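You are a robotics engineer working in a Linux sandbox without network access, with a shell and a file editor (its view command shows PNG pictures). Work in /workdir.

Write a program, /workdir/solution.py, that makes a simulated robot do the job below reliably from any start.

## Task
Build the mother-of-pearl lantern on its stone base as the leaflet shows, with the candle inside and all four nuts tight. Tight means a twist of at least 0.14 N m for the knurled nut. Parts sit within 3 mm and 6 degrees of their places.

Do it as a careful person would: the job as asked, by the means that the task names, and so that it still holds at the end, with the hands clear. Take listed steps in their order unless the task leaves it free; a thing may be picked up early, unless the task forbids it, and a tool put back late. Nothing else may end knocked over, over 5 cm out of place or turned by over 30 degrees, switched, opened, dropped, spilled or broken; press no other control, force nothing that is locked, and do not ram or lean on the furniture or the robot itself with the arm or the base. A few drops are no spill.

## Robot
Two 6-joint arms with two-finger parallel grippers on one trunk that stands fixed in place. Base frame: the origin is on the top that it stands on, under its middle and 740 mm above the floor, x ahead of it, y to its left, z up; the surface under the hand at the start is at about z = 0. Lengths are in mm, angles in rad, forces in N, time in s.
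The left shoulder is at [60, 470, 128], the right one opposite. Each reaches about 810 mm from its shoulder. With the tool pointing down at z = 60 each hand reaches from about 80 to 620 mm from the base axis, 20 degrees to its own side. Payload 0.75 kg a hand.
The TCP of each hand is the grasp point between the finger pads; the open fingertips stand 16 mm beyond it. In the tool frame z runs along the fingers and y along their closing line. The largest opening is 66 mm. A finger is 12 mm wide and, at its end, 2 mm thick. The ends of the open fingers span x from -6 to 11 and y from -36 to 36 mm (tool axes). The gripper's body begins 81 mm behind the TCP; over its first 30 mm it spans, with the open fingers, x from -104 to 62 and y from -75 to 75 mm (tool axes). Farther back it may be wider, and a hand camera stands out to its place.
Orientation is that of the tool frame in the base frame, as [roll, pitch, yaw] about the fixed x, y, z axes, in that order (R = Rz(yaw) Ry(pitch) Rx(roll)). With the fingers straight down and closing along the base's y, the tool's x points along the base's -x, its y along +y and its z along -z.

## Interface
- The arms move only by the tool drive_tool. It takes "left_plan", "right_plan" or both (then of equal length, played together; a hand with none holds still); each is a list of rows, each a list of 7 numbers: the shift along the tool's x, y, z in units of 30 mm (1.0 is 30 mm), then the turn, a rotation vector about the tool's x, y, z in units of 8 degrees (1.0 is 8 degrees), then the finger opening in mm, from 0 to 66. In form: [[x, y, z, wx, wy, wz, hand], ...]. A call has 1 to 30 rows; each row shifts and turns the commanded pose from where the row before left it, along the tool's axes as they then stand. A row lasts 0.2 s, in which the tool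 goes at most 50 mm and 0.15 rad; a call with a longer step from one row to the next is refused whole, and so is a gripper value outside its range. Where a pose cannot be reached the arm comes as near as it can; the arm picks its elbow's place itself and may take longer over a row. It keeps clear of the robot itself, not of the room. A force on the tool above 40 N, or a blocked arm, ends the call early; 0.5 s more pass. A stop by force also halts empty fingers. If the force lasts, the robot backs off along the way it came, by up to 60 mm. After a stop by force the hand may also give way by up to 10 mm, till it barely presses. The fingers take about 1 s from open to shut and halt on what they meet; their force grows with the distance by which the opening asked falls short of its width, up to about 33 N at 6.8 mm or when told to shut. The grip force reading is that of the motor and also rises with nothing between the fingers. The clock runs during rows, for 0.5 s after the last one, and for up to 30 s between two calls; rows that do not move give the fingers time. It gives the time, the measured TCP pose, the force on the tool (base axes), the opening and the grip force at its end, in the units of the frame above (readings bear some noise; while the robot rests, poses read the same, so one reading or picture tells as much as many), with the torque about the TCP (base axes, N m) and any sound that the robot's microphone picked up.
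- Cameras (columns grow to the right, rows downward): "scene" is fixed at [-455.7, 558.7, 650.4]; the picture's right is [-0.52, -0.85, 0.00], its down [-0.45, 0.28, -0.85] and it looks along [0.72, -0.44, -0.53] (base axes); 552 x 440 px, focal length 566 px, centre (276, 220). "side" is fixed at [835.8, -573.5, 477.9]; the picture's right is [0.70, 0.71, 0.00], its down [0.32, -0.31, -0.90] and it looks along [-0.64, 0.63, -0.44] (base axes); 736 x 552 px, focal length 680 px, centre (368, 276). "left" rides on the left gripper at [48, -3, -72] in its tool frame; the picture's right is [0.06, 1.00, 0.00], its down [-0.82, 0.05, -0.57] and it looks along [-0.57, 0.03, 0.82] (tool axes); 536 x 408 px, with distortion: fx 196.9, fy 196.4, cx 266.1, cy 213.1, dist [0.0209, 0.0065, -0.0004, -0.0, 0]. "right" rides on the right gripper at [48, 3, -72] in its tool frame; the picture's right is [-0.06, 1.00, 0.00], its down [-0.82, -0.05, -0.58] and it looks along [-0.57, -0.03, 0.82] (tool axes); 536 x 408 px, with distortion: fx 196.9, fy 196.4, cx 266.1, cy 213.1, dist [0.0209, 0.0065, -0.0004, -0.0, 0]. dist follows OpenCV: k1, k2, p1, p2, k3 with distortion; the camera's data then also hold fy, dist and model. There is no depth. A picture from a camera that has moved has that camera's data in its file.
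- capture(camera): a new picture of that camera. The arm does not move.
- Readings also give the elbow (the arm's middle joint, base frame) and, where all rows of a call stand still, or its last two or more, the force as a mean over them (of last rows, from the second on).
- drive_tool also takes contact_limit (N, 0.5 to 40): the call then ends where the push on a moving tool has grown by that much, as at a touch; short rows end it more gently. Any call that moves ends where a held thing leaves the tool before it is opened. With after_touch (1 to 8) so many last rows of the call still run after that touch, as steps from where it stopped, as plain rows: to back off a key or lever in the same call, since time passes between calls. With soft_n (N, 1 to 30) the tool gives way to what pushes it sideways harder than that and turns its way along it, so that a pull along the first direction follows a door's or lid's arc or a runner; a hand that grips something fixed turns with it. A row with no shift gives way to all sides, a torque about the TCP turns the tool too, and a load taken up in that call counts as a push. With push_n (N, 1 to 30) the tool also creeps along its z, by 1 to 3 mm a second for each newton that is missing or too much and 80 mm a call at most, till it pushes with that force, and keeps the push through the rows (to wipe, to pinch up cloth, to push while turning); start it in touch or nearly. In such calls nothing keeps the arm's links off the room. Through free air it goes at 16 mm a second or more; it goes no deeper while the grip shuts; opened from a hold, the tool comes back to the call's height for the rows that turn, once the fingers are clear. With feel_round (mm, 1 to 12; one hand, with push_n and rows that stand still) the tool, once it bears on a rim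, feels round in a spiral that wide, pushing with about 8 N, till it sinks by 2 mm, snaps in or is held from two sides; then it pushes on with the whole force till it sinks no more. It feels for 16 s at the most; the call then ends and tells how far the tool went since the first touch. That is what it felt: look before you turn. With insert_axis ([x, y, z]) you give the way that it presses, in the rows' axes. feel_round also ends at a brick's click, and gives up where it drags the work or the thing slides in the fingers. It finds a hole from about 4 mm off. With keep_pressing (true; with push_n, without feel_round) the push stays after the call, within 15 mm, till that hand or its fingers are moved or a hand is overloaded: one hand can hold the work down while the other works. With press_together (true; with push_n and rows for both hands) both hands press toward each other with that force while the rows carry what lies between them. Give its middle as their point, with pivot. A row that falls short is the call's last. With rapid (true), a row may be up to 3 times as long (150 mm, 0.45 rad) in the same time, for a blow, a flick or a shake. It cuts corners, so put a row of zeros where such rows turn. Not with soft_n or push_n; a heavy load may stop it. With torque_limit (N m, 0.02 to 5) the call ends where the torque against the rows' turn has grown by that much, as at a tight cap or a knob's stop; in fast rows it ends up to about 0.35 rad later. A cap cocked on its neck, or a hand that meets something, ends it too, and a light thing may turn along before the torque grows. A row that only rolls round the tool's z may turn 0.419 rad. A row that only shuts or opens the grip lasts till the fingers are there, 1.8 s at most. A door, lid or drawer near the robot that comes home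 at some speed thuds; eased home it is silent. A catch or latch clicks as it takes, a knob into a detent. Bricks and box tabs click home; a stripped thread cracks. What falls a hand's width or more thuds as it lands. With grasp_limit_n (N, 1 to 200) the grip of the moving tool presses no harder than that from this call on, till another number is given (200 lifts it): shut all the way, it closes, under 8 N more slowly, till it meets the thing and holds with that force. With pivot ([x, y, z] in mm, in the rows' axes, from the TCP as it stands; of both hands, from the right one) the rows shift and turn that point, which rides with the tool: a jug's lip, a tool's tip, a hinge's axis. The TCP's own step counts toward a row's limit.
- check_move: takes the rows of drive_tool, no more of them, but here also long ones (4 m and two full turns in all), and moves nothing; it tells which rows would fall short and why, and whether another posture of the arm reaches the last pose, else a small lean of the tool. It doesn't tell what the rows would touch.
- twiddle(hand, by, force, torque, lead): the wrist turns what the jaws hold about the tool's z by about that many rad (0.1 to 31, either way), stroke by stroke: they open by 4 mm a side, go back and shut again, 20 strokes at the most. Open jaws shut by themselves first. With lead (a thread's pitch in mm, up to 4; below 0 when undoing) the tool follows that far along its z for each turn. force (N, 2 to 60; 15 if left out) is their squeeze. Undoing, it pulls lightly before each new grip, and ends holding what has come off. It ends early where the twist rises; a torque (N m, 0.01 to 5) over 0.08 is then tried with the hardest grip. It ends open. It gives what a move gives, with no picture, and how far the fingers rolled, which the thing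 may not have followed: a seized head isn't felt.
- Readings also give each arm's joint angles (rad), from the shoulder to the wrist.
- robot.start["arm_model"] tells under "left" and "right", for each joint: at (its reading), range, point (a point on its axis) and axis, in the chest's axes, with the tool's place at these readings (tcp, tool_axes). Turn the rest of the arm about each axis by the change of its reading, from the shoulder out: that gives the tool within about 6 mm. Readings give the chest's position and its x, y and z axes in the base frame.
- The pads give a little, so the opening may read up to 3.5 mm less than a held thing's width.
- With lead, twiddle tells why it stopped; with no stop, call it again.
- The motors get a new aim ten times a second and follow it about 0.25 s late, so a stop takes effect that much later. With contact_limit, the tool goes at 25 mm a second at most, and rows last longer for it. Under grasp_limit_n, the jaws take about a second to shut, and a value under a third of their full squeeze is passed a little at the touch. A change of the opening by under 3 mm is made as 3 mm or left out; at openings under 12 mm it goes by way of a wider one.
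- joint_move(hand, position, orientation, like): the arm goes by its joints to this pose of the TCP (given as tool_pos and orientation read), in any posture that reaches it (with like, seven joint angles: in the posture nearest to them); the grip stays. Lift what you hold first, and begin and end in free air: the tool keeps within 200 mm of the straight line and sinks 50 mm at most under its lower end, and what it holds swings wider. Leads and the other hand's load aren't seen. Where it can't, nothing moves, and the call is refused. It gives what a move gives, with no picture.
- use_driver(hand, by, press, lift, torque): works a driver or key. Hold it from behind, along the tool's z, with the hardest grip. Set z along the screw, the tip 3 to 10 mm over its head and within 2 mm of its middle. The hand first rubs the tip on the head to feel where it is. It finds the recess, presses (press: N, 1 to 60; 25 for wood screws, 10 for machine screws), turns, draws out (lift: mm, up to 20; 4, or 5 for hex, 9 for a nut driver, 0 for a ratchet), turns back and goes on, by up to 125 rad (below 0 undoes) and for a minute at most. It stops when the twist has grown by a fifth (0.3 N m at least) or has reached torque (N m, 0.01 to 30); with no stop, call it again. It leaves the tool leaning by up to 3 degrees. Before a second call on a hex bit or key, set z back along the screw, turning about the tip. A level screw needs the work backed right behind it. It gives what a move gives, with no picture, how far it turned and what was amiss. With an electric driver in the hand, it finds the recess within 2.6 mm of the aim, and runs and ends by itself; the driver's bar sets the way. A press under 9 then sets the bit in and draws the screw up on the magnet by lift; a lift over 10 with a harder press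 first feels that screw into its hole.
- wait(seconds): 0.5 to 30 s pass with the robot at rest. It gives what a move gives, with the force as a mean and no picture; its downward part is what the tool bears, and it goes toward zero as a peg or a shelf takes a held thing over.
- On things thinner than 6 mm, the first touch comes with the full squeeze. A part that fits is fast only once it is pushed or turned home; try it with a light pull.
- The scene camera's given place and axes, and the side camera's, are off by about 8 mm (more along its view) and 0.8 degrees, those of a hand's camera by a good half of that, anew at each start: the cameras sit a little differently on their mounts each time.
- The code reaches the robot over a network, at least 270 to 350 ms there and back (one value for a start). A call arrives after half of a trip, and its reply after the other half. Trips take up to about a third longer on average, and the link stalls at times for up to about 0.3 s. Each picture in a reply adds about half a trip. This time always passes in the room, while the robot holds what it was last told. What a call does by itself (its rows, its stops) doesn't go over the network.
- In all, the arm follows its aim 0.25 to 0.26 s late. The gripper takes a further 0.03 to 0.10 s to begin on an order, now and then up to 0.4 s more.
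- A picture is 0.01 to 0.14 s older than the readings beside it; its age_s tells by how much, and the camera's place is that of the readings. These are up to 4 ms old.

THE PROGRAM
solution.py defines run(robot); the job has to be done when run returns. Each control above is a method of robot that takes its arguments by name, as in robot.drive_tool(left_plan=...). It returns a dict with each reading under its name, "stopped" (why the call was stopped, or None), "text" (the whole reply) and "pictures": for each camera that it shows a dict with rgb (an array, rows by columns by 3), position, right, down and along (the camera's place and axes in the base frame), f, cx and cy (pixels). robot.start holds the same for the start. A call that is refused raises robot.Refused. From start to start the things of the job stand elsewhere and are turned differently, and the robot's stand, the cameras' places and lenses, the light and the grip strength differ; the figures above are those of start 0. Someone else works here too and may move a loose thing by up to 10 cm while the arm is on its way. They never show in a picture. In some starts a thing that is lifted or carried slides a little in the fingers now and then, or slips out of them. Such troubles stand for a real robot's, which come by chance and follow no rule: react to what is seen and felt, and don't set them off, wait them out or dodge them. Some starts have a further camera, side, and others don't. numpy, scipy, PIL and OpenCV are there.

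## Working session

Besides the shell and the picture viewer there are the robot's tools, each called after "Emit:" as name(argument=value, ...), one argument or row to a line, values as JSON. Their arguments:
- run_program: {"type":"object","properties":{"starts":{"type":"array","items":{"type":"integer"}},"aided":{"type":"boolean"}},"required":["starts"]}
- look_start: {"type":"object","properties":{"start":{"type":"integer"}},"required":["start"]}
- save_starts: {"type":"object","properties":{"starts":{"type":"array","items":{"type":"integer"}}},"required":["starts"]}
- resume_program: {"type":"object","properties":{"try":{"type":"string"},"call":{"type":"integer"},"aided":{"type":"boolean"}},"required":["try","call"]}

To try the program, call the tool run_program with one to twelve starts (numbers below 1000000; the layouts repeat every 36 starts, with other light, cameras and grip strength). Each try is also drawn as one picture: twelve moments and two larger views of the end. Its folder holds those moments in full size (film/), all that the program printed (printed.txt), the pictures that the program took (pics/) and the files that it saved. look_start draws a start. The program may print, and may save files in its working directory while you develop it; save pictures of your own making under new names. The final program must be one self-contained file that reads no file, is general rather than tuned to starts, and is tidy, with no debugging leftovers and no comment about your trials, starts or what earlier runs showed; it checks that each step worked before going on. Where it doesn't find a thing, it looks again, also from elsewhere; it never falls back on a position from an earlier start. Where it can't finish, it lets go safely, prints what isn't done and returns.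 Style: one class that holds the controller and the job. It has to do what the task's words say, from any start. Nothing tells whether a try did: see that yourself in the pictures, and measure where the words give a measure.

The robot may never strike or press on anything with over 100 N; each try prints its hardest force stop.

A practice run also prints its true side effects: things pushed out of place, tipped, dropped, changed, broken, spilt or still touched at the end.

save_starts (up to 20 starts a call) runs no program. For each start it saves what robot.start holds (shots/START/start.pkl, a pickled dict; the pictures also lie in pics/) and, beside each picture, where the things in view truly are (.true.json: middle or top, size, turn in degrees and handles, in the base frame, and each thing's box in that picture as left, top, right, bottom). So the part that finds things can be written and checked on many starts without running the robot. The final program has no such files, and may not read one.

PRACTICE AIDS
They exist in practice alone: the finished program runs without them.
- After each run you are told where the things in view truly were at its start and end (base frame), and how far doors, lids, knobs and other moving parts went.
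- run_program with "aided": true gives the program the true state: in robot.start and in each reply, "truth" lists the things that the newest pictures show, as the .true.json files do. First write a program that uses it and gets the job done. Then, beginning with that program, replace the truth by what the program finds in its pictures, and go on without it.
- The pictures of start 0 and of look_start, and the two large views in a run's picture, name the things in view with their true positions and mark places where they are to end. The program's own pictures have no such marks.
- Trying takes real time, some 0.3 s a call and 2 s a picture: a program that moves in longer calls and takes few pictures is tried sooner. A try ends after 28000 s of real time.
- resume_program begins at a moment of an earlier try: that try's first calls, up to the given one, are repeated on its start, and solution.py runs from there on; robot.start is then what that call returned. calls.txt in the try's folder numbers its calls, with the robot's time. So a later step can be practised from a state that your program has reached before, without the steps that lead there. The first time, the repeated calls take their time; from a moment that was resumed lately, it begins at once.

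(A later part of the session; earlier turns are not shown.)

```bash
cd /workdir && cat src/g_planning.py && cat src/f_motion.py
```

```text
    # ---- planning

    @staticmethod
    def station(part, parent, local, world, gate=0.0, seat=None, rank=0, lean=shift(), cost=0.0):
        """A place where a hand may take a part or leave it; the opening that leads there lies `gate` above it."""
        return Record(part=part, parent=parent, local=local, world=world, gate=gate, seat=seat, rank=rank, lean=lean,
                      rise=max(gate + 14, 40 * (seat is None)), cost=cost, holds={})

    def place_of(self, station):
        """The pose of a station, in line with the parts that guide a part into it."""
        guides = self.all(PARTS[station.part.kind].guide) if station.parent is self.base else []
        slips = [guide.local[:2, 3] - PARTS[guide.kind].seats[guide.seat][:2, 3] for guide in guides
                 if guide.seat is not None and norm(guide.local[:2, 3] - station.local[:2, 3]) < 50]
        return self.pose(station.parent) @ shift(*np.mean(slips or [(0, 0)], 0)) @ station.local

    def is_free(self, parent, local, part):
        point = carry(self.pose(parent) @ local, part.form.centre)
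        return all(norm(carry(self.pose(body), body.form.centre) - point) > 20 for body in self.known()
                   if body is not part and (body.kind == part.kind or body.kind in PLATES))

    def best_hold(self, arm, grasp, station):
        """The cheapest way for a grasp to serve a station, among the part's equal turns, or None."""
        rules, options, seated = PARTS[station.part.kind], [], station.seat is not None
        screwed = seated and station.part.kind == "nut"
        if screwed and (grasp.tool[2, 2] > -0.995 or norm(grasp.tool[:2, 3]) > 3.5):
            return None
        place = self.place_of(station)
        for like in np.array(rules.likes) @ station.lean:
            tool = place @ like @ grasp.tool
            tries = sum(side == arm.side and norm(old[:3, 3] - tool[:3, 3]) + 80 * norm(old[:3, 2] - tool[:3, 2]) < 12
                        for side, old in station.part.tried)
            if tool[2, 2] < -0.45 + 0.1 * grasp.give and abs(tool[2, 1]) < 0.2 and tries < 2:
                joints = np.array([self.joints_to(arm, shift(z=z) @ tool) for z in (0, station.rise)])
                spare = room_to_limits(joints).min(0)
                if spare.min() > -0.06 * grasp.give:
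                    strain = np.maximum(1 - spare / [0.2, 0.2, 0.3, 0.3, 0.2, 0.3], 0) ** 2 @ [1, 1, 2, 1, 1, 1]
                    strain = strain * (1 + 2 * screwed) + 0.3 * joints[0, 3] ** 2 + 0.12 * joints[0, 5] ** 2
                    options.append((station.cost + strain + 2 * tries, like, tool, joints))
        best, hand = None, options and self.hand(arm, [grasp.width - 1, grasp.width + 10 if seated else grasp.opening])
        least = 1 - 2 * grasp.give
        for cost, like, tool, joints in sorted(options, key=lambda option: option[0]):
            if best and cost >= best.cost:
                break
            if carry(tool, hand.corners)[:, 2].min() < least - 0.5:
                continue
            if tool[2, 2] > -0.9 and clearance(FOREARM_PACK, chain(arm.side, joints[0])[3], station.world, 15) < 15:
                continue
            leeway = min(self.leeway(arm, posture, hand, 8) for posture in joints)
            for drop in range(0, 1 + rules.drop * seated, 2):
                room = leeway
                for z in np.arange(drop, station.rise + 12, 12):
                    room = clearance(hand, shift(z=z) @ tool, station.world, room) if room > least else room
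                roomy = cost + drop / 4
                total = roomy + (8 - room) ** 2 / 16 + 4 * (room <= 1)
                if room > least and (not best or total < best.cost):
                    best = Record(arm=arm, grasp=grasp, station=station, like=like, drop=drop, cost=total)
                if best and best.cost <= roomy:
                    break
        return best

    def hold_at(self, station, arm, grasp):
        if (arm.side, id(grasp)) not in station.holds:
            station.holds[arm.side, id(grasp)] = self.best_hold(arm, grasp, station)
        return station.holds[arm.side, id(grasp)]

    def holds_at(self, station, awkward=False):
        kind = station.part.kind
        choice = TIPPING_GRASPS[kind] if station.rank else PARTS[kind].grasps + SPARE_GRASPS[kind] * awkward
        holds = (self.hold_at(station, arm, grasp) for arm in self.arms.values() for grasp in choice)
        return [hold for hold in holds if hold]

    def takes_of(self, parts, awkward=False):
        """The holds that take any of some parts; awkward ones use spare grasps, and may tip the part as they close."""
        takes = []
        for part in parts:
            world = self.obstacles(part)
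            for tip in (0, -1, 1) if awkward and not part.rank else (0,):
                lean = shift(z=12) @ spin(0, tip * (4 if part.parent else 9) * DEG) @ shift(z=-12)
                here = self.station(part, None, self.pose(part), world, part.gate,
                                    rank=part.rank, lean=lean, cost=1.5 * abs(tip))
                takes += self.holds_at(here, awkward)
        return takes

    def cheapest_move(self, takes, stations):
        """Of some holds that take a part, the cheapest that can also leave it at one of some stations.

        After setbacks chance has a say, so that the same move is not tried over and over.
        """
        pairs = ((take, self.hold_at(station, take.arm, take.grasp)) for take in takes for station in stations)
        moves = [Record(take=take, leave=leave, cost=6 + take.grasp.cost + take.cost + leave.cost
                        + self.rng.uniform(0, max(self.setbacks - 1, 0))) for take, leave in pairs if leave]
        return min(moves, key=lambda move: move.cost, default=None)

    def free_seats(self, part, world, leans=(0, 2, 4, 6, 8)):
        """The seats that are open to a part; a nut may lean a little for a far rod."""
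        rules = PARTS[part.kind]
        return [self.station(part, self.base, local, world, rules.gate, seat, 0, spin(1, -lean * DEG), lean * 0.75)
                for seat, local in enumerate(rules.seats) if self.is_free(self.base, local, part)
                for lean in (leans if part.kind == "nut" else (0,))]

    def free_slots(self, part, world, rank=0):
        """Where a plate or a post can wait: in a rack, and an upright plate also on a panel in the lantern."""
        rules, racks = PARTS["pane"], [rack for rack in self.known() if rack.kind in RACKS]
        places = [(self.base, rules.seats[panel.seat], rules.gate) for panel in self.all("panel")
                  if panel.seat is not None and part.kind in PLATES and not rank]
        places += [(rack, slot @ ON_END[part.kind] if rank else slot, RACK_DEPTH) for rack in racks
                   if part.kind in (("post",) if rack.kind == "post rack" else PLATES)
                   for slot in rack_slots(rack.kind)]
        return [self.station(part, parent, local, world, gate, rank=rank) for parent, local, gate in places
                if self.is_free(parent, local, part)]

    def crowded(self, part):
        """The obstacles as they will be once the lantern stands and the frame has left its stand."""
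        lantern = Record(kind="lantern", form=FINISHED, parent=self.base, local=shift())
        return self.obstacles(part, [lantern, *self.stands])

    def table_stops(self, part, rest, rank):
        """Places on the bare table that both hands reach, the handiest first, each with the part's turns."""
        world = self.crowded(part)
        probe = pack([(shape(prism(circle(4, count=4), 1, 60, ANY)), shift())])
        size = norm(carry(rest, part.form.corners)[:, :2], axis=1).max()
        spots = np.mgrid[60:470:20, -260:261:20].reshape(2, -1).T
        far = np.max([norm(spots - shoulder[:2], axis=1) for shoulder in SHOULDERS.values()], 0)
        spots, far = spots[far < 650], far[far < 650]
        rooms = np.array([clearance(probe, shift(*spot), world, size + 60) for spot in spots]) - size
        merits = np.where(rooms > 8, rooms - np.maximum(far - 520, 0) / 2, -np.inf)
        while np.isfinite(merits.max()):
            spot = spots[merits.argmax()]
            merits[norm(spots - spot, axis=1) < 35] = -np.inf
            yield [self.station(part, None, shift(*spot) @ turn @ rest, world, rank=rank)
                   for turn in turns_about_z(12)[:12 if rank else max(12 // len(PARTS[part.kind].likes), 1)]]

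    def stops(self, part, world, rank):
        """Batches of places where a part can wait in a posture of some rank."""
        rest = dict(RESTS[part.kind]).get(rank)
        if rest is None or part.kind in PLATES and not rank:
            return [[slot] for slot in self.free_slots(part, world, rank)]
        return list(itertools.islice(self.table_stops(part, rest, rank), 8 if rank else 26))

    def by_way_of(self, takes, batches, goals, best=None):
        """The first move of the cheapest way from some holds over one stop to a goal, if that beats a given move."""
        for count, stops in enumerate(batches):
            if best and count > (12 if stops[0].parent else 2 if stops[0].rank else 5):
                break
            for stop in stops:
                first = self.cheapest_move(takes, [stop])
                onward = first and self.cheapest_move(self.holds_at(stop), goals)
                if onward and (not best or first.cost + onward.cost < best.cost):
                    best = Record(take=first.take, leave=first.leave, cost=first.cost + onward.cost)
        return best

    def plan(self, part, takes, two_stops=False):
        """The first move of the cheapest way from some holds to a free seat, by way of a stop or two if need be.

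        Where no such way is in sight, it is a gain to bring a fallen part nearer to upright.
        """
        world = self.obstacles(part)
        goals = self.free_seats(part, world)
        if two_stops and not part.rank:
            goals = [stop for stops in self.stops(part, world, 0)[:12] for stop in stops
                     if self.cheapest_move(self.holds_at(stop), goals)]
        best = None if part.regrip else self.cheapest_move(takes, goals)
        for rank in range(part.rank + 1):
            batches = [] if best and best.cost < 13 else self.stops(part, world, rank)
            best = self.by_way_of(takes, batches, goals, best)
            goals = sum(batches[:8], [])
            best = best or self.cheapest_move(takes, goals * (rank < part.rank))
            if best:
                break
        return best

    def next_take(self, loose):
        """The move that brings one of some loose parts on; a seated pane may move to a seat that they do not get to."""
        loose = [part for part in loose if part.parent is self.base] or loose
        stranded = [part for part in loose if not self.takes_of([part])]
        movable = [pane for pane in self.all("pane")
                   if loose[0].kind == "pane" and not loose[0].rank and pane.seat is not None and pane.handled < 2]

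        def plan_for(parts, awkward=False, two_stops=False):
            part = loose[0] if parts is movable else parts[0]
            return self.plan(part, self.takes_of(parts, awkward), two_stops)

        return (stranded and plan_for(stranded, True) or plan_for(loose) or plan_for(loose, True)
                or plan_for(loose, True, two_stops=True) or movable and plan_for(movable))

    def next_leave(self, arm):
        """Where the held part can go with the grasp as it truly is; a little less room and reach will do for that."""
        part = arm.held
        grasp = Record(tool=inv(part.local), width=part.width, opening=part.width + 14, cost=0, give=1)
        takes = [Record(arm=arm, grasp=grasp, cost=0)]
        return (self.plan(part, takes) or self.plan(part, takes, two_stops=True)
                or self.cheapest_move(takes, sum(self.stops(part, self.obstacles(part), part.rank), [])))

    # ---- moving

    def order(self, name, arm, **arguments):
        """One call of the robot for an arm; gives why it was stopped, if it was."""
        try:
            self.reading = getattr(self.robot, name)(**arguments)
        except self.robot.Refused as refusal:
            return f"refused, {refusal}"
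        arm.opening, arm.travelled = self.reading[arm.side + "_opening"], []
        for side in self.arms:
            self.arms[side].joints = self.read_joints(side)  # an arm at rest may still creep
        return self.reading["stopped"] or ("out of reach" if "out of reach" in self.reading["text"] else None)

    @staticmethod
    def command_for(arm, joints):
        aim = joints + (arm.leads * lead_terms(arm.side, joints, arm.way)).sum(1)
        aim[2] = max(aim[2], ELBOW_BEND + 0.12)
        return aim

    @staticmethod
    def learn_leads(arm):
        """Learns sag and friction from where the joints came to rest, of those that travelled one way at the end."""
        terms = lead_terms(arm.side, arm.joints, arm.way)
        for j in arm.travelled:
            doubt = arm.lead_doubt[j] + np.diag([0.5e-3, 0, 0.4e-3, 0]) ** 2
            gain = doubt @ terms[j] / (terms[j] @ doubt @ terms[j] + 2.5e-3 ** 2)
            arm.leads[j] += gain * np.clip(arm.aim[j] - arm.joints[j] - arm.leads[j] @ terms[j], -8e-3, 8e-3)
            arm.lead_doubt[j] = doubt - np.outer(gain, terms[j] @ doubt)

    def restate(self, arm):
        """Sets the arm's command outright; a long series of rows lets it drift."""
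        tool = chain(arm.side, arm.aim)[6]
        stopped = self.order("joint_move", arm, hand=arm.side, position=tool[:3, 3].tolist(),
                             orientation=Rotation.from_matrix(tool[:3, :3]).as_euler("xyz").tolist(),
                             like=np.insert(arm.aim * JOINT_SIGNS[arm.side], 2, 0).tolist())
        if stopped:
            print(f"The {arm.side} arm did not take a new command: {stopped}")

    def take_over(self, arm, joints):
        """Gives an arm whose command is not known a new one."""
        arm.way = np.zeros(6)
        arm.aim = self.command_for(arm, joints)
        self.restate(arm)

    def check_hold(self, arm):
        """Notes a held part as lost if the fingers have closed on nothing."""
        part = arm.held
        if part and arm.opening < part.width / 2:
            arm.held, part.tried = None, []
            self.lose(part)
            raise Trouble(f"the {part.kind} slipped out of the fingers")

    def follow(self, arm, path, opening=None, learn=True):
        """Drives through joint readings, one a row, with the command led by what sag and friction take."""
        arm.grip = arm.grip if opening is None else float(opening)
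        rows, last, start = [], arm.joints, arm.joints
        for joints in path:
            moved = abs(joints - last) > 1e-3
            arm.way, last = np.where(moved, np.sign(joints - last), arm.way), np.where(moved, joints, last)
            aim = self.command_for(arm, joints)
            poses = [chain(arm.side, between)[6]
                     for between in np.linspace(arm.aim, aim, int(stride_between(arm.side, arm.aim, aim) / 31) + 2)]
            rows += [[*(step_of(inv(a) @ b) / ROW_UNITS).tolist(), arm.grip] for a, b in zip(poses, poses[1:])]
            arm.aim = aim
        for first in range(0, len(rows), 30):
            stopped = self.order("drive_tool", arm, **{arm.side + "_plan": rows[first:first + 30]})
            if stopped:
                self.note("STOP", stopped, self.pose(arm)[:3, 3].round())  # DEV
                self.take_over(arm, arm.joints)
                self.set_grip(arm, arm.grip)
            self.check_hold(arm)
            if stopped:
                raise Trouble(f"the {arm.side} arm was stopped: {stopped}")
        self.tally(arm, start, path, learn)  # DEV
        if learn:
            arm.travelled = np.flatnonzero((arm.joints - ([start] * 5 + list(path))[-6]) * arm.way > 3e-3)

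    def relax(self, arm):
        """Takes the lead for friction off the command, so that the arm rests without strain."""
        arm.way = np.zeros(6)
        self.follow(arm, [arm.joints], learn=False)

    def set_grip(self, arm, opening):
        arm.grip = float(opening)
        self.order("drive_tool", arm, **{arm.side + "_plan": [[0.0] * 6 + [arm.grip]] * 2})

    def joints_to(self, arm, tool):
        """The joint readings at which the hand truly has a pose."""
        joints = joints_for(arm.side, tool)
        return joints - self.joint_errors(arm, joints - self.joint_errors(arm, joints))

    def glide(self, arm, tool, stride=10, learn=True, again=False):
        """Moves the hand straight to a pose, slowing toward its end; a further try makes up for the last one's miss."""
        arm.beyond = again * np.clip(arm.beyond + 0.6 * (arm.goal - arm.joints), -0.01, 0.01)
        arm.goal, start = self.joints_to(arm, tool), self.pose(arm)
        step = step_of(inv(start) @ tool)
        count = int(1.5 * max(norm(step[:3]), 220 * norm(step[3:])) / stride) + 2
        shares = np.sin(np.arange(1, count + 1) / count * np.pi / 2)
        path = [self.joints_to(arm, start @ motion(share * step)) + share * arm.beyond for share in shares]
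        self.follow(arm, path, learn=learn)

    def wiggle(self, arm, tool, radius, twist):
        """Presses toward a pose while circling about it, wider and then narrower."""
        angles = np.arange(1, 29) * 2 * np.pi / 7
        sizes = np.sin(np.pi * (angles / angles[-1]) ** 1.4)
        changes = [shift(size * radius * np.cos(angle), size * radius * np.sin(angle))
                   @ spin(2, size * twist * np.sin(0.7 * angle)) for size, angle in zip(sizes, angles)]
        centre = shift(*tool[:3, 3])
        self.follow(arm, [self.joints_to(arm, centre @ change @ inv(centre) @ tool) for change in changes], learn=False)

    def obstacles(self, but=None, extra=()):
        room = [(FIXTURES, shift()), (WALL, shift(y=self.middle + self.middle_doubt))]
        if self.base.local is None and self.base.last is not None:
            room.append((FINISHED, self.base.last))
        return pack(room + [(body.form, self.pose(body)) for body in self.known() + list(extra) if body is not but])

    def hand(self, arm, openings, part=None):
        bodies = [finger for opening in openings for finger in self.fingers(arm, opening)] + [part]
        return pack([(PALM, shift())] + [(body.form, body.local) for body in bodies if body])

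    def leeway(self, arm, joints, hand, enough):
        """How far the elbow keeps from the house, and the hand from where the robot guards the feet of its arms."""
        frames = chain(arm.side, joints)
        elbow = carry(frames[2], ELBOW_SHAPE.corners)[:, 1].min() - self.middle - self.middle_doubt - HOUSE - 12
        return clearance(hand, frames[6], GUARD_PACK, min(elbow, enough))

    def detours(self, arm, goal):
        """The corners of ways to some joint angles, each with the lack of room that will do for it.

        They go ever higher, then step aside as well, and at last are left to chance.
        """
        ends, rises = (arm.joints, goal), sorted(itertools.product((0, 40, 90, 150, 220), repeat=2), key=sum)
        for aside, heights in itertools.product(((0, 0), (120, 0), (0, 90), (-80, 0)), rises):
            first, last = (raised(arm.side, end, height) for end, height in zip(ends, heights))
            yield [first, raised(arm.side, first, 0, *aside), raised(arm.side, last, 0, *aside), last], 0.0
        for _ in range(200):
            yield [raised(arm.side, end, *self.rng.uniform([0, -60, -60], [220, 100, 100])) for end in ends], 0.3

    def travel(self, arm, tool, opening=None):
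        """Moves the hand to a pose by the first way that keeps clear of all things."""
        self.restate(arm)
        world, goal = self.obstacles(arm.held, self.limb(self.other(arm))), self.joints_to(arm, tool)
        hand = self.hand(arm, [max(arm.opening, opening or 0)], arm.held)

        def room(joints):
            pose = self.hand_pose(arm, joints)
            height = carry(pose, hand.corners)[:, 2].min()
            return clearance(hand, pose, world, self.leeway(arm, joints, hand, min(25, height)))

        ends, best = (room(arm.joints), room(goal)), None
        for corners, tolerated in self.detours(arm, goal):
            path = np.vstack([arm.joints] + [np.linspace(a, b, int(stride_between(arm.side, a, b) / 7) + 2)[1:]
                                             for a, b in zip([arm.joints, *corners], [*corners, goal]) if a is not b])
            gone = 7 * np.arange(len(path))
            needs = np.minimum(20, np.minimum(ends[0] + 0.15 * gone, ends[1] + 0.15 * gone[::-1]) - 2)
            rooms, lack = np.zeros(len(path)), 0
            for index in np.argsort(np.arange(len(path)) % 4, kind="stable"):
                rooms[index] = room(path[index])
                lack = max(lack, (needs[index] - rooms[index]) / max(needs[index], 3))
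                if best and lack >= best.lack:
                    break
            else:
                best = Record(path=path, rooms=rooms, lack=lack)
            if best.lack <= tolerated:
                break
        if best.lack > 0.7 or ends[1] < -4:
            raise Trouble(f"the {arm.side} hand has no free way")
        rows, index = [], 0
        while index < len(best.path) - 1:
            pace = min(best.rooms[index:index + 5].min() / 6, 1 + index, (len(best.path) - index) / 2)
            index += int(np.clip(pace, 1, 4))
            rows.append(best.path[index])
        self.follow(arm, rows, opening)

    def park(self, arm):
        if not arm.parked:
            self.travel(arm, outward_pose(arm.side, *PARKED))
            arm.parked = True

    def call_on(self, arm):
        """Clears the table for an arm."""
        self.park(self.other(arm))
        arm.parked = False

    def watch(self, arm, depth):
        """Has the free hand look at the plate that an arm is about to lower by some depth; lists that hand if it can.

        Where the plate does not stand out from what lies behind it, the hand tries another side.
        """
        helper, plate, sights = self.other(arm), self.pose(arm.held), []
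        sweep = pack([(body.form, shift(z=-z) @ self.pose(body)) for body in self.limb(arm) for z in (0, depth)])

        def rate(away, sight):
            return away / max(abs(sight @ plate[:3, 1]), 0.05) + 200 * sum(sight @ poor > 0.95 for poor in sights)

        while len(sights) < 3:
            tool = self.vantage(helper, plate[:3, 3], range(-45, 46, 15), (15, 30, 45), (210, 250, 290, 330), rate,
                                [(sweep, 45), (self.obstacles(), 25)])
            if tool is None:
                break
            helper.parked = False
            self.travel(helper, tool, 66)
            self.look(arm)
            self.look(helper)
            sight = plate[:3, 3] - self.camera(helper)[:3, 3]
            sights.append(sight / norm(sight))
            self.note("watch share %.2f" % arm.held.group_share, sights[-1].round(2))  # DEV
            if arm.held.group_share > 0.35:
                break
        return [helper] if sights else []
```

```bash
cd /workdir && cat src/e_seeing.py && cat src/d_filter.py
```

```text
    def all(self, kind):
        return [body for body in self.bodies if body.kind == kind]

    def group(self, body):
        """A body with all that stands in it."""
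        return [body] + [child for child in self.bodies if child.parent is body]

    def note_at(self, body, station, pose, spread):
        """Notes a thing as resting at a station: on the table, in a slot or in its seat."""
        body.seat, body.gate, body.rank = station.seat, station.gate, station.rank
        body.slack = body.kind == "nut" and station.seat is not None
        if body.slack:
            self.locate(body, self.base, self.place_of(station) @ shift(z=THREAD), [0.3, 0.3, 1.5, 0.5, 0.5, 0])
        elif station.parent:
            self.locate(body, station.parent, pose, [0.7, 0.7, spread, 0.5, 0.5, 1])
        else:
            is_round = len(LOOKS[body.kind][1]) == 1 and abs(pose[2, 2]) > 0.99
            self.locate(body, None, pose, [spread, spread, 0, 0, 0, 0 if is_round else spread * (0.7 + station.rank)])

    def lose(self, body):
        body.last = body.last if body.local is None else self.pose(body)
        body.parent, body.local, body.seat, body.slack = None, None, None, False

    def revisit(self, view):
        """Puts the estimate of an arm back to where it took a picture."""
        view.arm.joints, view.arm.opening = view.joints, view.opening
        self.age(view.arm)

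    def look(self, arm, dragged=False):
        """Takes a picture with a hand and corrects the estimate by all that is known in it.

        A stroke on a nut may have dragged the lantern over the table.
        """
        picture = self.robot.capture(camera=arm.side)["pictures"][arm.side]
        view = develop(picture, arm.table)
        view.arm, view.opening = arm, arm.opening
        view.joints = joints_for(arm.side, camera_pose(picture) @ inv(arm.mount))
        self.revisit(view)
        self.learn_leads(arm)
        arm.travelled = []
        self.fit(view, self.fingers(arm))
        if arm.held and arm.held.kind in PLATES:
            self.fit(view, [arm.held])
        elif arm.held:
            self.fit_held(view, arm.held)
        for body in self.known():
            if body is self.base and dragged:
                self.fit_moved(view, body, [1.2, 1.2, 0, 0, 0, 0.6], [6, 6, 0, 0, 0, 3])
            elif body.parent is None:
                self.loosen(body, [0.1, 0.1, 0, 0, 0, 0.03])
                body.group_share = self.fit(view, self.group(body))
        if self.other(arm).held:
            self.fit_held(view, self.other(arm).held)
        self.keep(view)  # DEV
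        return view

    def fit_moved(self, view, body, slight, wide, axes=None):
        """Follows a body that has moved by a slight spread or, if the picture clearly says so, by a wide one."""
        before, fits, group = self.belief(), [], self.group(body)
        for spread in (slight, wide):
            self.believe(before)
            self.loosen(body, spread, axes)
            fits.append((self.fit(view, group) or 0, [member.share for member in group], self.belief()))
        body.group_share, shares, best = fits[1] if fits[1][0] > 1.25 * fits[0][0] else fits[0]
        for member, share in zip(group, shares):
            member.share = share
        self.believe(best)

    def fit_held(self, view, part):
        """Follows a part that may have slid between the fingers, if the picture shows it well enough."""
        before = self.belief()
        self.fit_moved(view, part, [1, 0.1, 1, 0.2, 1.5, 0.2], [5, 0.1, 5, 0.2, 8, 0.2], self.pose(part.parent))
        if part.group_share < LEAST_SHARE:
            self.believe(before)

    def sightings(self, views, body, rank, rest):
        """The places on the table where a thing, resting in a given way, best explains what is left of some pictures.

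        An outline tells little of how a post or a thing on its side is turned, so each turn has its list of places.
        """
        found, on_side = [], abs(rest[2, 2]) < 0.99
        members = [(body.form, shift())] + [(child.form, child.local) for child in self.group(body)[1:]]
        turns = np.array(range(0, 360, 30) if on_side else LOOKS[body.kind][1]) * DEG
        if body.last is not None and body.kind not in PARTS:
            turns = step_of(body.last)[5] + np.arange(-40, 41, 20) * DEG
        sides = self.middle + (TABLE_SIDE + self.middle_doubt) * np.array([-1, 1])
        for view in views:
            self.revisit(view)
            search = Record(members=members, telling=LOOKS[body.kind][0], to_camera=inv(self.camera(view.arm)),
                            sides=sides, corners=np.vstack([carry(slot, form.corners) for form, slot in members]))
            search.evidence, search.free = unexplained(view, self.scene(view, self.in_sight(view)))
            found += [(worth, pose, view) for worth, pose in best_poses(view, search, rest, turns) if worth > 0.25]
            if sum(worth > 0.7 for worth, _, _ in found) > 1:
                break
        found.sort(key=lambda sighting: -sighting[0])
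        turns = turns_about_z(12) if on_side else turns_about_z(36)[:9 if body.kind == "post" else 1]
        return [[Record(station=self.station(body, None, pose @ inv(rest) @ turn @ rest, None, rank=rank), view=view)
                 for _, pose, view in found[:2 if len(turns) > 1 else 5]] for turn in turns]

    def hideouts(self, part):
        """The free seats and slots right under a part's last place, and that place, if the part may be stuck there."""
        if part.kind not in PARTS or part.last is None or self.base.local is None:
            return []
        stations = [station for station in self.free_seats(part, None, leans=(0,)) + self.free_slots(part, None)
                    if norm((self.place_of(station) - part.last)[:2, 3]) < 20]
        if stations and 5 < (part.last - self.place_of(stations[0]))[2, 3] < stations[0].gate - 8:
            parent = stations[0].parent
            stations.append(self.station(part, parent, inv(self.pose(parent)) @ part.last, None, stations[0].gate))
        return stations

    def discover(self, views, body):
        """Finds a thing in some pictures, at that one of its likely places which their edges bear out best.

        A fallen part may lie askew on something else; that is believed only if it fits clearly better.
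        """
        now, guesses = [(arm, arm.joints, arm.opening) for arm in self.arms.values()], []
        if views:
            guesses += [[Record(station=station, view=views[0])] for station in self.hideouts(body)]
            for rank, rest in RESTS[body.kind][:1 if body.last is None else None]:
                guesses += self.sightings(views, body, rank, rest)
        before, best = self.belief(), None
        for alike, askew in itertools.product(guesses, range(1 + (body.kind in PARTS and body.last is not None))):
            for guess in alike:
                self.believe(before)
                self.note_at(body, guess.station, self.place_of(guess.station), 1 if guess.station.parent else 6)
                self.loosen(body, np.array([0, 0, 5, 6, 6, 0]) * (askew and not body.parent))
                shares = []
                for view in [guess.view] + [view for view in views if view is not guess.view]:
                    self.revisit(view)
                    shares.append(self.fit(view, [body] if body.parent else self.group(body)))
                merit = np.median([share for share in shares if share is not None] or [0]) * (1 - 0.25 * askew)
                if merit > 0.3 and (body.parent or (shares[0] or 0) > 0.3):
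                    if not best or merit > best.merit:
                        best = Record(merit=merit, station=guess.station, belief=self.belief())
                        self.note("discover", body.name, self.pose(body)[:3, 3].round(), self.pose(body)[:3, 2].round(2), "rank", body.rank, [round(float(s), 2) for s in shares if s])  # DEV
                    break
        if best:
            self.note_at(body, best.station, self.place_of(best.station), 0)
        else:
            body.seat, body.slack = None, False
        self.believe(best.belief if best else before)
        for arm, joints, opening in now:
            arm.joints, arm.opening = joints, opening
        return bool(best)

    def look_from(self, arm, tool):
        """The view from a pose, as a list that is empty if the hand does not get there."""
        try:
            self.call_on(arm)
            self.travel(arm, tool, None if arm.held else 66)
        except Trouble as trouble:
            print(f"A view is left out: {trouble}.")
            return []
        return [self.look(arm)]

    def survey(self, again=False):
        """Looks over the whole table with both hands, from other poses each time, and finds what is not known."""
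        views = []
        for arm in self.arms.values():
            for place in SURVEY:
                place = place + again * self.rng.uniform([-50, 0, 0, -5, -60], [0, 15, 20, 5, 60])
                views += self.look_from(arm, outward_pose(arm.side, *place))
        for body in self.bodies:
            if body.local is None:
                self.discover(views, body)
            if self.middle_doubt and self.base.local is not None:
                self.middle, self.middle_doubt = self.base.local[1, 3], 0.0

    def vantage(self, arm, point, asides, dips, distances, rate, rooms):
        """The best rated pose from which a hand's camera looks at a point, keeping clear of some (pack, room) pairs."""
        homeward, options = np.arctan2(*(point[:2] - SHOULDERS[arm.side][:2])[::-1]), []
        for aside, dip, distance, roll in itertools.product(asides, dips, distances, range(0, 360, 30)):
            sight = shift(*point) @ spin(2, homeward + aside * DEG) @ spin(1, (90 + dip) * DEG)
            tool = sight @ spin(2, roll * DEG) @ shift(z=-distance) @ spin(1, 18 * DEG) @ shift(*-arm.mount[:3, 3])
            joints = joints_for(arm.side, tool)
            if room_to_limits(joints).min() > 0.15:
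                options.append((rate(distance, sight[:3, 2]) + 25 * norm(joints[3:] - arm.joints[3:]), tool, joints))
        hand = self.hand(arm, [66])
        for _, tool, joints in sorted(options, key=lambda option: option[0]):
            if (carry(tool, hand.corners)[:, 2].min() > 45 and self.leeway(arm, joints, hand, 15) >= 15
                    and all(clearance(hand, tool, world, room) >= room for world, room in rooms)):
                return tool
        return None

    def inspect(self, body, distance):
        """Views of a thing's place from up to three sides, from about some distance."""
        point = carry(body.last if body.local is None else self.pose(body), body.form.centre)
        if body.local is None and not self.hideouts(body):
            point[2] = min(point[2], body.form.radius)
        arm = min(self.arms.values(), key=lambda arm: norm(point[:2] - SHOULDERS[arm.side][:2]))
        rooms, distances, views = [(self.obstacles(), 25)], distance * np.array([1, 1.2, 1.5, 1.9, 2.4]), []
        for aside in (-75, 0, 75):
            tool = self.vantage(arm, point, aside + np.array([-30, 0, 30]), (45, 60, 75), distances,
                                lambda away, sight: 2 * away + 100 * abs(sight[2] + 0.87), rooms)
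            views += [] if tool is None else self.look_from(arm, tool)
        return views

    def find_again(self, body):
        """Looks for a lost thing around its last place, and then everywhere; a close look tells how a part rests."""
        if body.last is None or not self.discover(self.inspect(body, 280), body):
            self.survey(again=True)
        if body.local is not None and body.kind in PARTS:
            last, views = body.last, self.inspect(body, 130 + body.form.radius)
            if views:
                self.lose(body)
                self.discover(views, body)
                body.last = last
        if body.local is None:
            raise Trouble(f"the {body.kind} is not to be seen")

# ---------------------------------------------------------------- the robot and its job

# An arm's errors: its camera's mount and, for each joint, a fixed offset, flex under load and a passing part.
MOUNT, OFFSET, FLEX, WANDER = slice(0, 6), slice(6, 12), slice(12, 18), slice(18, 24)
ARM_SPREAD = np.r_[[5.0] * 3, [0.6 * DEG] * 3, np.array([0.6, 1.0, 1.5, 2.5, 2.5, 2.5]) * DEG,
                   np.array([0, 2.0, 3.5, 12.0, 12.0, 0]) * DEG, np.array([0.6, 0.8, 1.0, 1.5, 1.5, 1.5]) * 1e-3]
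LEAST_SHARE = 0.25  # of a thing's edges that a picture has to show for it to count
PATIENCE = 40  # steps without progress before the job is given up; a setback counts three
Trouble = RuntimeError  # raised by a step that did not work


class LanternBuilder:
    """Controls both arms and builds the lantern."""

    def __init__(self, robot):
        self.robot = robot
        self.reading = robot.start
        self.rng = np.random.default_rng(0)
        self.covariance = np.zeros((0, 0))
        self.bodies, self.stands, self.setbacks = [], [], 0
        self.middle, self.middle_doubt = 0.0, 100.0  # of the table along y; the stone base stands there at first
        self.arms = {side: self.new_arm(side) for side in SHOULDERS}
        for kind in LOOKS:
            for _ in PARTS[kind].seats if kind in PARTS else [None]:
                self.new_body(kind)
        self.base = self.all("base")[0]
        for kind, (held, _, _) in RACKS.items():
            for part, slot in zip(self.all(held), rack_slots(kind)):
                part.parent, part.local = self.all(kind)[0], slot
                self.covariance[part.states, part.states] = np.square([0.5, 0.5, 0.1, 0.5 * DEG, 0.3 * DEG, 0.5 * DEG])

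    # ---- what is known about the arms and the things

    def new_states(self, spread):
        first = len(self.covariance)
        self.covariance = np.pad(self.covariance, (0, len(spread)))
        states = np.arange(first, first + len(spread))
        self.covariance[states, states] = np.square(spread)
        return states

    def new_arm(self, side):
        joints, table = self.read_joints(side), (0.1, 0.03, 5.2)
        for _ in range(3):
            table = develop(self.reading["pictures"][side], table).table
        return Record(
            kind="arm", side=side, mount=CAMERA_MOUNTS[side],
            table=table,  # the tones that the bare table has in its camera
            states=self.new_states(ARM_SPREAD), errors=np.zeros(len(ARM_SPREAD)),
            joints=joints, looked_from=joints,  # as read now, and at the last picture
            goal=joints, beyond=np.zeros(6), aim=None,  # where the joints should go, a correction, and their command
            way=np.zeros(6), travelled=[],  # the direction in which each joint last went, and those that went far
            leads=LEADS.copy(), lead_doubt=np.array([LEAD_SPREAD ** 2] * 6),
            opening=66.0, grip=66.0, held=None,  # the opening as read and as asked, and the part between the fingers
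            parked=False, clear_above=0.0)  # the height at which the hand is out from among the things

    def new_body(self, kind):
        self.bodies.append(Record(
            kind=kind, form=SHAPES[kind], states=self.new_states(np.zeros(6)),
            name=f"{kind} {len(self.all(kind)) + 1}",  # DEV
            parent=None, local=None, last=None,  # what carries it, its pose on that, and its pose when it was lost
            share=None, group_share=None,  # how much of its edges the last picture showed, and with its load
            seat=None, gate=0.0, rank=0, slack=False,  # how it rests; a slack nut is on its rod but not yet tight
            width=0, regrip=False, handled=0, tried=[]))

    def read_joints(self, side):
        return np.delete(self.reading[side + "_joint angles"], 2) * JOINT_SIGNS[side]

    @staticmethod
    def joint_errors(arm, joints):
        return arm.errors[OFFSET] + arm.errors[WANDER] + arm.errors[FLEX] * gravity_load(chain(arm.side, joints))

    def hand_pose(self, arm, joints):
        return chain(arm.side, joints + self.joint_errors(arm, joints))[6]

    def pose(self, thing):
        """The true pose of a hand or a body, as far as it is known."""
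        if thing is None:
            return np.eye(4)
        if thing.kind == "arm":
            return self.hand_pose(thing, thing.joints)
        return self.pose(thing.parent) @ thing.local

    def camera(self, arm):
        return self.pose(arm) @ arm.mount @ motion(arm.errors[MOUNT])

    def sensitivity(self, thing):
        """How a hand or a body moves with each of the filter's states."""
        rows = np.zeros((6, len(self.covariance)))
        if thing is not None and thing.kind == "arm":
            frames = chain(thing.side, thing.joints)
            rows[:, thing.states[OFFSET]] = rows[:, thing.states[WANDER]] = twists = joint_twists(frames)
            rows[:, thing.states[FLEX]] = twists * gravity_load(frames)
        elif thing is not None:
            rows += self.sensitivity(thing.parent)
            rows[:, thing.states] = adjoint(self.pose(thing))
        return rows

    def locate(self, body, parent, pose, spread, axes=None):
        """Starts a body's estimate afresh; the spread (mm and degrees) is along the axes of a given pose."""
        body.parent, body.local = parent, inv(self.pose(parent)) @ pose
        self.covariance[body.states, :] = self.covariance[:, body.states] = 0
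        self.loosen(body, spread, axes)

    def loosen(self, body, spread, axes=None):
        pose = self.pose(body)
        axes = shift(*carry(pose, body.form.centre)) if axes is None else axes
        root = adjoint(inv(pose) @ axes) * np.multiply(spread, [1, 1, 1, DEG, DEG, DEG])
        self.covariance[np.ix_(body.states, body.states)] += root @ root.T

    def is_known(self, thing):
        return thing is None or thing.kind == "arm" or (thing.local is not None and self.is_known(thing.parent))

    def known(self):
        return [body for body in self.bodies if self.is_known(body)]

    def belief(self):
        return (self.covariance.copy(), [arm.errors for arm in self.arms.values()],
                [(body.parent, body.local) for body in self.bodies])

    def believe(self, belief, correction=None):
        """Goes back to an earlier belief, with a correction of all states."""
        self.covariance = belief[0].copy()
        correction = np.zeros(len(self.covariance)) if correction is None else correction
        for arm, errors in zip(self.arms.values(), belief[1]):
            arm.errors = errors + correction[arm.states]
        for body, (parent, local) in zip(self.bodies, belief[2]):
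            body.parent, body.local = parent, None if local is None else local @ motion(correction[body.states])

    def age(self, arm):
        """Forgets the arm's passing errors as it moves on."""
        keep = 0.95 * np.exp(-norm(arm.joints - arm.looked_from) / 0.6)
        states = arm.states[WANDER]
        arm.errors = np.r_[arm.errors[:WANDER.start], keep * arm.errors[WANDER]]
        self.covariance[states, :] *= keep
        self.covariance[:, states] *= keep
        self.covariance[states, states] += (1 - keep ** 2) * ARM_SPREAD[WANDER] ** 2
        arm.looked_from = arm.joints

    # ---- seeing

    @staticmethod
    def fingers(arm, opening=None):
        """The fingers, as bodies that ride on the hand."""
        half = (arm.opening if opening is None else opening) / 2
        return [Record(kind="finger", form=FINGERS[sign], parent=arm, local=shift(y=sign * half)) for sign in FINGERS]

    def other(self, arm):
        return next(other for other in self.arms.values() if other is not arm)

    def limb(self, arm):
        """An arm from its elbow on, as bodies."""
        forearm = Record(kind="forearm", form=FOREARM_SHAPE, parent=None, local=chain(arm.side, arm.joints)[3])
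        return [forearm, Record(kind="palm", form=PALM, parent=arm, local=shift())] + self.fingers(arm)

    def in_sight(self, view):
        return self.known() + self.limb(self.other(view.arm)) + self.fingers(view.arm)

    def scene(self, view, bodies):
        to_camera = inv(self.camera(view.arm))
        return [(body.form, to_camera @ self.pose(body)) for body in bodies]

    def measure(self, view, bodies, roots):
        """The bodies' visible edges, their candidates in the picture and how they move with the estimate."""
        samples = [edge_samples(view, form, pose) for form, pose in self.scene(view, bodies)]
        owner = np.repeat(np.arange(len(bodies)), [len(sample[0]) for sample in samples])
        points, places, normals, weights, plays = (np.concatenate(column) for column in zip(*samples))
        depth, material = cast(view, np.vstack([places, places - 2 * normals, places + 2 * normals]),
                               self.scene(view, self.in_sight(view)))
        depth, sides = depth.reshape(3, -1), material.reshape(3, -1)[1:]
        seen = (depth[0] > points[:, 2] - 1) & (depth[1:].min(0) > points[:, 2] - 25)
        if weights[seen].sum() < 3:
            return None
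        owner, points, places, normals, weights = (a[seen] for a in (owner, points, places, normals, weights))
        pull = normals * view.focal / points[:, 2:]
        pull = np.c_[pull, -(pull * points[:, :2]).sum(1) / points[:, 2]]
        gain = np.einsum("ni,nik->nk", np.c_[pull, np.cross(points, pull)], roots[owner])
        gain = np.c_[gain, (pull * plays[seen]).sum(1)]
        return Record(owner=owner, places=places, normals=normals, sides=sides[:, seen], weights=weights, gain=gain,
                      spread=float(np.percentile(norm(gain, axis=1), 90)))

    def fit(self, view, bodies):
        """Corrects the estimate by the bodies' edges, if enough of them are found.

        Gives the share of the expected edges that was found, or None where too few are in view.
        """
        arm, before = view.arm, self.belief()
        camera = self.camera(arm)
        own = self.sensitivity(arm)
        own[:, arm.states[MOUNT]] = adjoint(camera)
        relative = np.vstack([adjoint(inv(camera)) @ (self.sensitivity(arm if body.kind == "finger" else body) - own)
                              for body in bodies])
        sizes, ways = np.linalg.eigh(relative @ self.covariance @ relative.T)
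        sizes, ways = np.sqrt(sizes[sizes > 1e-9]), ways[:, sizes > 1e-9]
        roots, spill = (ways * sizes).reshape(len(bodies), 6, -1), self.covariance @ relative.T @ ways / sizes
        guess = np.zeros(len(sizes) + 1)
        for body in bodies:
            body.share = None
        for attempt in range(4):
            edges = self.measure(view, bodies, roots)
            if edges is None:
                self.believe(before)
                return None
            reach = min(int(3 * edges.spread) + 3, 36) if attempt == 0 else 4
            edges.offsets, edges.merits = edge_candidates(view, edges.places, edges.normals, edges.sides, reach)
            edges.offsets += (edges.gain[:, :-1] @ guess[:-1])[:, None]
            match = (settle_edges(edges, guess, np.geomspace(1.5, 0.7, 6)) if attempt
                     else match_edges(edges, edges.spread, self.rng))
            moved, guess = abs(edges.gain @ (match.guess - guess)).max(), match.guess
            self.believe(before, spill @ guess[:-1])
            if moved < 1.2:
                break
        support = match.support / np.array([body.form.contrast for body in bodies])[edges.owner]
        share = edges.weights @ support / edges.weights.sum()
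        for index, body in enumerate(bodies):
            weights = edges.weights * (edges.owner == index)
            body.share = weights @ support / weights.sum() if weights.sum() > 3 else None
        self.trace(view, bodies, edges, match, share)  # DEV
        if share < LEAST_SHARE:
            self.believe(before)
        else:
            self.covariance -= spill @ (np.eye(len(sizes)) - inv(match.certainty)[:-1, :-1]) @ spill.T
            self.covariance = (self.covariance + self.covariance.T) / 2
        return share
```

```bash
cd /workdir && cat tmp/pulls.py && python tmp/pulls.py | tail -40; cat sub.py; cat tmp/fuzz.py | head -80
```

```text
import sys,re,glob; sys.path.insert(0,'/workdir')
from util import *
import numpy as np
rows=[]
for d in sorted(glob.glob('/workdir/runs/0[23]*_start*')):
    run=d.split('/')[-1]
    if int(run[:3]) not in (24,26,28,29,33,35): continue
    L=open(d+'/printed.txt').read().splitlines()
    try: st,cs=calls(run)
    except Exception as e: print(run,e); continue
    for i,l in enumerate(L):
        m=re.match(r'\s*(\d+)\s+pulled \(([-\d. ]+)\|',l)
        if not m: continue
        n=int(m.group(1)); off=list(map(float,m.group(2).split()))
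        side='right' if 'right_plan' in cs[n-1][1] else 'left'
        k=n-2
        while cs[k][0]!='capture': k-=1
        pull=cs[k-1][2]; before=cs[k-2][2]
        nxt=[x for x in L[i+1:i+4] if 'roll' not in x][0]
        pre=[x for x in L[i-4:i] if 'roll' not in x and 'STOP' not in x][-1]
        z0=re.search(r'\(([-\d. ]+)\|',pre)
        rows.append((run,n,side,off,float(z0.group(1).split()[2]) if z0 else -1,pull[side+'_ft_force'][2],pull[side+'_tool_pos'][2]-before[side+'_tool_pos'][2],nxt.strip()[:70]))
import pickle; pickle.dump(rows,open('/workdir/tmp/pulls.pkl','wb'))
acc=[r for r in rows if ' left ' in r[7]]; rej=[r for r in rows if ' left ' not in r[7]]
print(len(acc),len(rej))
print('z',np.percentile([r[3][2] for r in acc],[0,5,25,50,75,90,95,99,100]).round(1))
print('F',np.percentile([r[5] for r in acc],[0,5,25,50,75,90,95,99,100]).round(1))
print('rise',np.percentile([r[6] for r in acc],[0,5,25,50,75,90,95,99,100]).round(1))
for r in rej: print(r[0],r[1],r[2][0],r[3],'from',r[4],'F',r[5],'rise %.1f'%r[6],r[7])
267 22
z [-3.7  4.3  5.1  5.7  6.3  6.8  7.2  7.9  8.4]
F [-25.4 -24.4 -22.8 -16.1 -14.  -12.3 -10.9  -7.    8.5]
rise [-1.1 -0.3  0.1  0.2  1.8  2.9  3.7  5.2  5.6]
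024_start152 936 r [0.2, 1.8, 9.6] from 7.7 F -10.6 rise 1.8 939   to 16.5: (1.7 0.2 13.4 | 0.4 -4.9 -0.1) share 0.51 (0.0 -0.1 -0.
024_start153 983 r [0.7, 2.0, 12.1] from 7.7 F -8.1 rise 6.1 986   to 16.5: (-2.2 -0.5 16.9 | -0.1 0.8 -0.3) share 0.52 (-0.3 0.0 0
026_start172 786 r [0.9, 0.1, 8.7] from 6.4 F -24.3 rise 6.1 789   to 16.5: (1.9 -5.8 20.0 | -0.6 0.4 -0.6) share 0.57 (0.4 -0.0 -1
026_start175 876 r [-1.2, 0.3, 8.5] from 6.6 F -21.1 rise 5.3 879   to 16.5: (0.2 0.0 8.2 | -0.3 -0.2 -1.0) share 0.68 (0.1 -0.1 -3.
028_start194 836 r [0.3, 1.9, 9.0] from 6.3 F -24.1 rise 6.7 839   to 16.5: (-1.5 0.0 19.6 | -0.5 -1.7 0.2) share 0.68 (-0.2 -0.0 -
028_start194 847 r [9.6, -1.2, 10.1] from 7.3 F -9.2 rise 7.2 850   to 16.5: (1.5 0.4 12.6 | -0.2 -1.2 -0.1) share 0.77 (2.2 0.2 -2.
028_start194 862 r [5.1, -4.9, 13.6] from 5.1 F -8.8 rise 7.3 865   to 16.5: (-0.3 1.0 16.0 | -0.1 -2.1 0.1) share 0.76 (-0.5 -0.0 0
028_start194 873 r [4.2, -3.5, 16.8] from 4.8 F -8.2 rise 9.4 876   to 16.5: (-0.1 1.4 17.0 | -0.1 1.0 0.0) share 0.77 (0.3 -0.0 -0.
028_start194 884 r [9.0, -5.8, 10.8] from 4.1 F -8.8 rise 8.1 887   to 16.5: (-0.6 1.1 19.5 | 0.3 -1.8 0.2) share 0.57 (-1.2 0.0 1.4
029_start223 894 r [0.6, 2.1, 10.5] from 6.0 F -24.2 rise 6.9 897   to 16.5: (1.3 -2.1 10.5 | -0.0 -1.2 0.1) share 0.61 (-0.0 -0.1 -
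029_start223 907 r [-5.9, 5.4, 9.4] from 3.2 F -7.8 rise 7.7 910   to 16.5: (-0.7 -0.6 16.3 | 0.1 -0.3 0.2) share 0.68 (-0.1 0.0 -0
033_start228 783 l [1.9, -1.1, 9.9] from 7.0 F -22.2 rise 4.9 786   to 16.5: (-1.9 -0.2 14.6 | 0.2 0.6 0.0) share 0.55 (-0.4 0.1 -2.
033_start228 794 l [1.5, -0.1, 9.3] from 6.7 F -22.1 rise 4.1 797   to 16.5: (-0.5 1.3 13.6 | 0.3 -0.0 0.1) share 0.55 (-0.2 0.0 -3.
033_start228 1174 l [2.3, -0.6, 8.5] from 6.5 F -23.6 rise 5.0 1177   to 16.5: (-0.1 0.2 7.6 | 0.5 -1.5 -0.2) share 0.66 (-0.4 -0.0 -
033_start229 907 r [0.2, -0.7, 10.8] from 7.3 F -8.0 rise 5.3 910   to 16.5: (-2.1 -1.2 15.5 | -0.3 -0.6 -0.3) share 0.59 (-1.1 -0.1
033_start232 630 r [-1.3, -0.1, 8.5] from 6.6 F -25.2 rise 4.6 633   to 16.5: (-0.1 0.1 7.1 | 0.2 -0.1 -0.5) share 0.60 (-0.3 -0.0 -3
033_start237 1159 l [4.7, -3.7, 18.0] from 8.5 F -4.0 rise 4.6 1162   to 16.5: (-0.6 0.4 20.2 | 0.6 1.1 -0.0) share 0.49 (-0.0 0.2 0.
033_start238 1091 r [-0.1, -0.5, 11.8] from 6.7 F -27.0 rise 8.1 1094   to 16.5: (1.5 -1.5 9.7 | 0.1 0.7 0.5) share 0.44 (0.1 0.1 -2.0 
035_start254 814 r [1.7, 1.0, 9.8] from 6.8 F -25.9 rise 6.8 817   to 16.5: (2.3 -1.2 10.1 | 0.4 -0.3 0.1) share 0.49 (0.2 0.2 -1.6
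035_start254 827 r [0.6, 2.4, 11.0] from 6.7 F -25.6 rise 7.6 830   to 16.5: (2.6 -3.0 15.5 | -0.1 0.6 -0.0) share 0.47 (-0.3 0.0 -1
035_start254 911 r [2.2, 1.7, 16.3] from 6.8 F -9.7 rise 10.3 914   to 16.5: (1.9 0.0 18.5 | 0.2 -10.5 0.2) share 0.60 (-3.2 0.1 -0.
035_start257 857 r [0.2, 0.4, 11.3] from 7.1 F -10.5 rise 6.5 860   to 16.5: (-1.9 0.7 15.9 | -0.1 0.8 -0.0) share 0.58 (0.0 0.1 -0.
def sub(f,a,b):
    f=f if '/' in f or f.endswith('.py') else __import__('glob').glob(f'/workdir/src/{f}_*.py')[0]
    s=open(f).read(); assert s.count(a)==1,(f,s.count(a),a); open(f,'w').write(s.replace(a,b))
import sys; sys.path[:0]=['/workdir','/workdir/tmp']
from fake import *
by=pickle.load(open('/workdir/tmp/by36.pkl','rb'))
def foot(kind):
    return SHAPES[kind] if kind!='frame' else shape(prism(rectangle(140,140),-14,10,ANY))
def gap(kind,pose,others):
    return clearance(pack([(foot(kind),shift())]),pose,pack([(foot(k),p) for k,p in others]+[(FIXTURES,shift())]),60)
def reach(p): return min(norm(p[:2,3]-s[:2]) for s in SHOULDERS.values())
lim={}
for n,l in by.items():
    for k,v in l.items():
        kind=k.rsplit(' ',1)[0]
        g=gap(kind,v,[(q.rsplit(' ',1)[0],p) for q,p in l.items() if q!=k])
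        a=lim.setdefault(kind,[99,0,999]); a[0]=min(a[0],g); a[1]=max(a[1],reach(v)); a[2]=min(a[2],reach(v))
def layout(seed):
    rng=np.random.default_rng(seed)
    while True:
        A=by[int(rng.integers(36))]; b=A['base 1']; lay={'base 1':b}
        for k in ['leaflet 1','panel rack 1','pane rack 1','post rack 1','frame 1','cowl 1','candle 1','cup 1','nut 1','nut 2','nut 3','nut 4']:
            kind=k.rsplit(' ',1)[0]
            for t in range(60):
                B=by[int(rng.integers(36))]; bb=B['base 1']
                if abs(bb[0,3]-b[0,3])>25 and kind not in PARTS: continue
                j=12 if kind not in PARTS else 25
                p=B[k].copy(); p[1,3]+=b[1,3]-bb[1,3]; p[:2,3]+=rng.uniform(-j,j,2); p=p@spin(2,rng.uniform(-1,1)*(2 if kind=='leaflet' else 8)*DEG)
                if lim[kind][2]-3<reach(p)<lim[kind][1]+3 and all(gap(kind,p,[(q.rsplit(' ',1)[0],v)])>=max(lim[kind][0],lim[q.rsplit(' ',1)[0]][0])-1 for q,v in lay.items()): lay[k]=p; break
            else: break
        else: return lay
if __name__=='__main__':
    if len(sys.argv)==1: print({k:np.round(v).tolist() for k,v in lim.items()})
    for s in sys.argv[1:]:
        lay=by[int(s[1:])] if s[0]=='r' else layout(int(s))
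        print(s,lay['base 1'][:2,3].round(),sim(lay,len(sys.argv)==2,s).replace('\n',' |'),flush=True)
```

```bash
cd /workdir && grep -n "STROKE\|JOINT_HIGH\|JOINT_LOW\|THREAD\b" src/a_* src/b_* src/c_* | head -20; grep -n "def room_to_limits" -A6 src/a_geometry.py; grep -n '"nut"' src/b_shapes.py; cat runs/034_start244/printed.txt
```

```text
src/a_geometry.py:68:JOINT_LOW = np.array([-2.9, -1.5, 0.42, -2.0, 0.35, -2.95])
src/a_geometry.py:69:JOINT_HIGH = np.array([2.9, 1.15, 2.85, 2.0, 2.12, 2.95])
src/a_geometry.py:101:    return np.minimum(joints - JOINT_LOW, JOINT_HIGH - joints)
src/a_geometry.py:129:    lifted = joints_for(side, change @ chain(side, joints)[6], JOINT_LOW[2] - ELBOW_BEND)
src/a_geometry.py:130:    return np.clip(lifted, JOINT_LOW, JOINT_HIGH) if rise or inward or ahead else joints
src/b_shapes.py:273:KNURL, THREAD, PITCH, STROKE = 14.0, 5.5, 1.0, 2.7
100:def room_to_limits(joints):
101-    return np.minimum(joints - JOINT_LOW, JOINT_HIGH - joints)
102-
103-
104-def joint_twists(frames):
105-    """The motion of the tool per radian of each joint, one column a joint."""
106-    axes = np.array([frame[:3, axis] for frame, axis in zip(frames, JOINT_AXES)])
165:    "nut": shape(lathe([(7, 0), (7, 9.6)], BRASS) + lathe([(11, 9.6), (11, 18.8), (5, 21.6)], BRASS)
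184:         "candle": (WAX, (0,)), "cup": (BRASS, (0,)), "nut": (BRASS, (0,)),
197:    "nut": [(0, shift()), (1, lying(7, 21.6, 22.6 * DEG)), (1, lying(11, 21.6)), (2, shift(z=21.6) @ spin(1, np.pi))],
300:    "nut": Record(grasps=grasps((0, 0, 22), 22, {0: 0}, ahead=0), likes=turns_about_z(24),
314:    "nut": grasps((0, 0, 13), 22, AWKWARD | {60: 4.0}, beyond=10),
323:    "nut": grasps((0, 0, 12), 22, TIPPING, beyond=11)
Setback: the nut is not where it was.
A view is left out: the right arm was stopped: out of reach.
Setback: the post is not where it was.
Setback: the post is not where it was.
Setback: the post is not where it was.
Setback: the post is not where it was.
The lantern is built and its nuts are tight.
```

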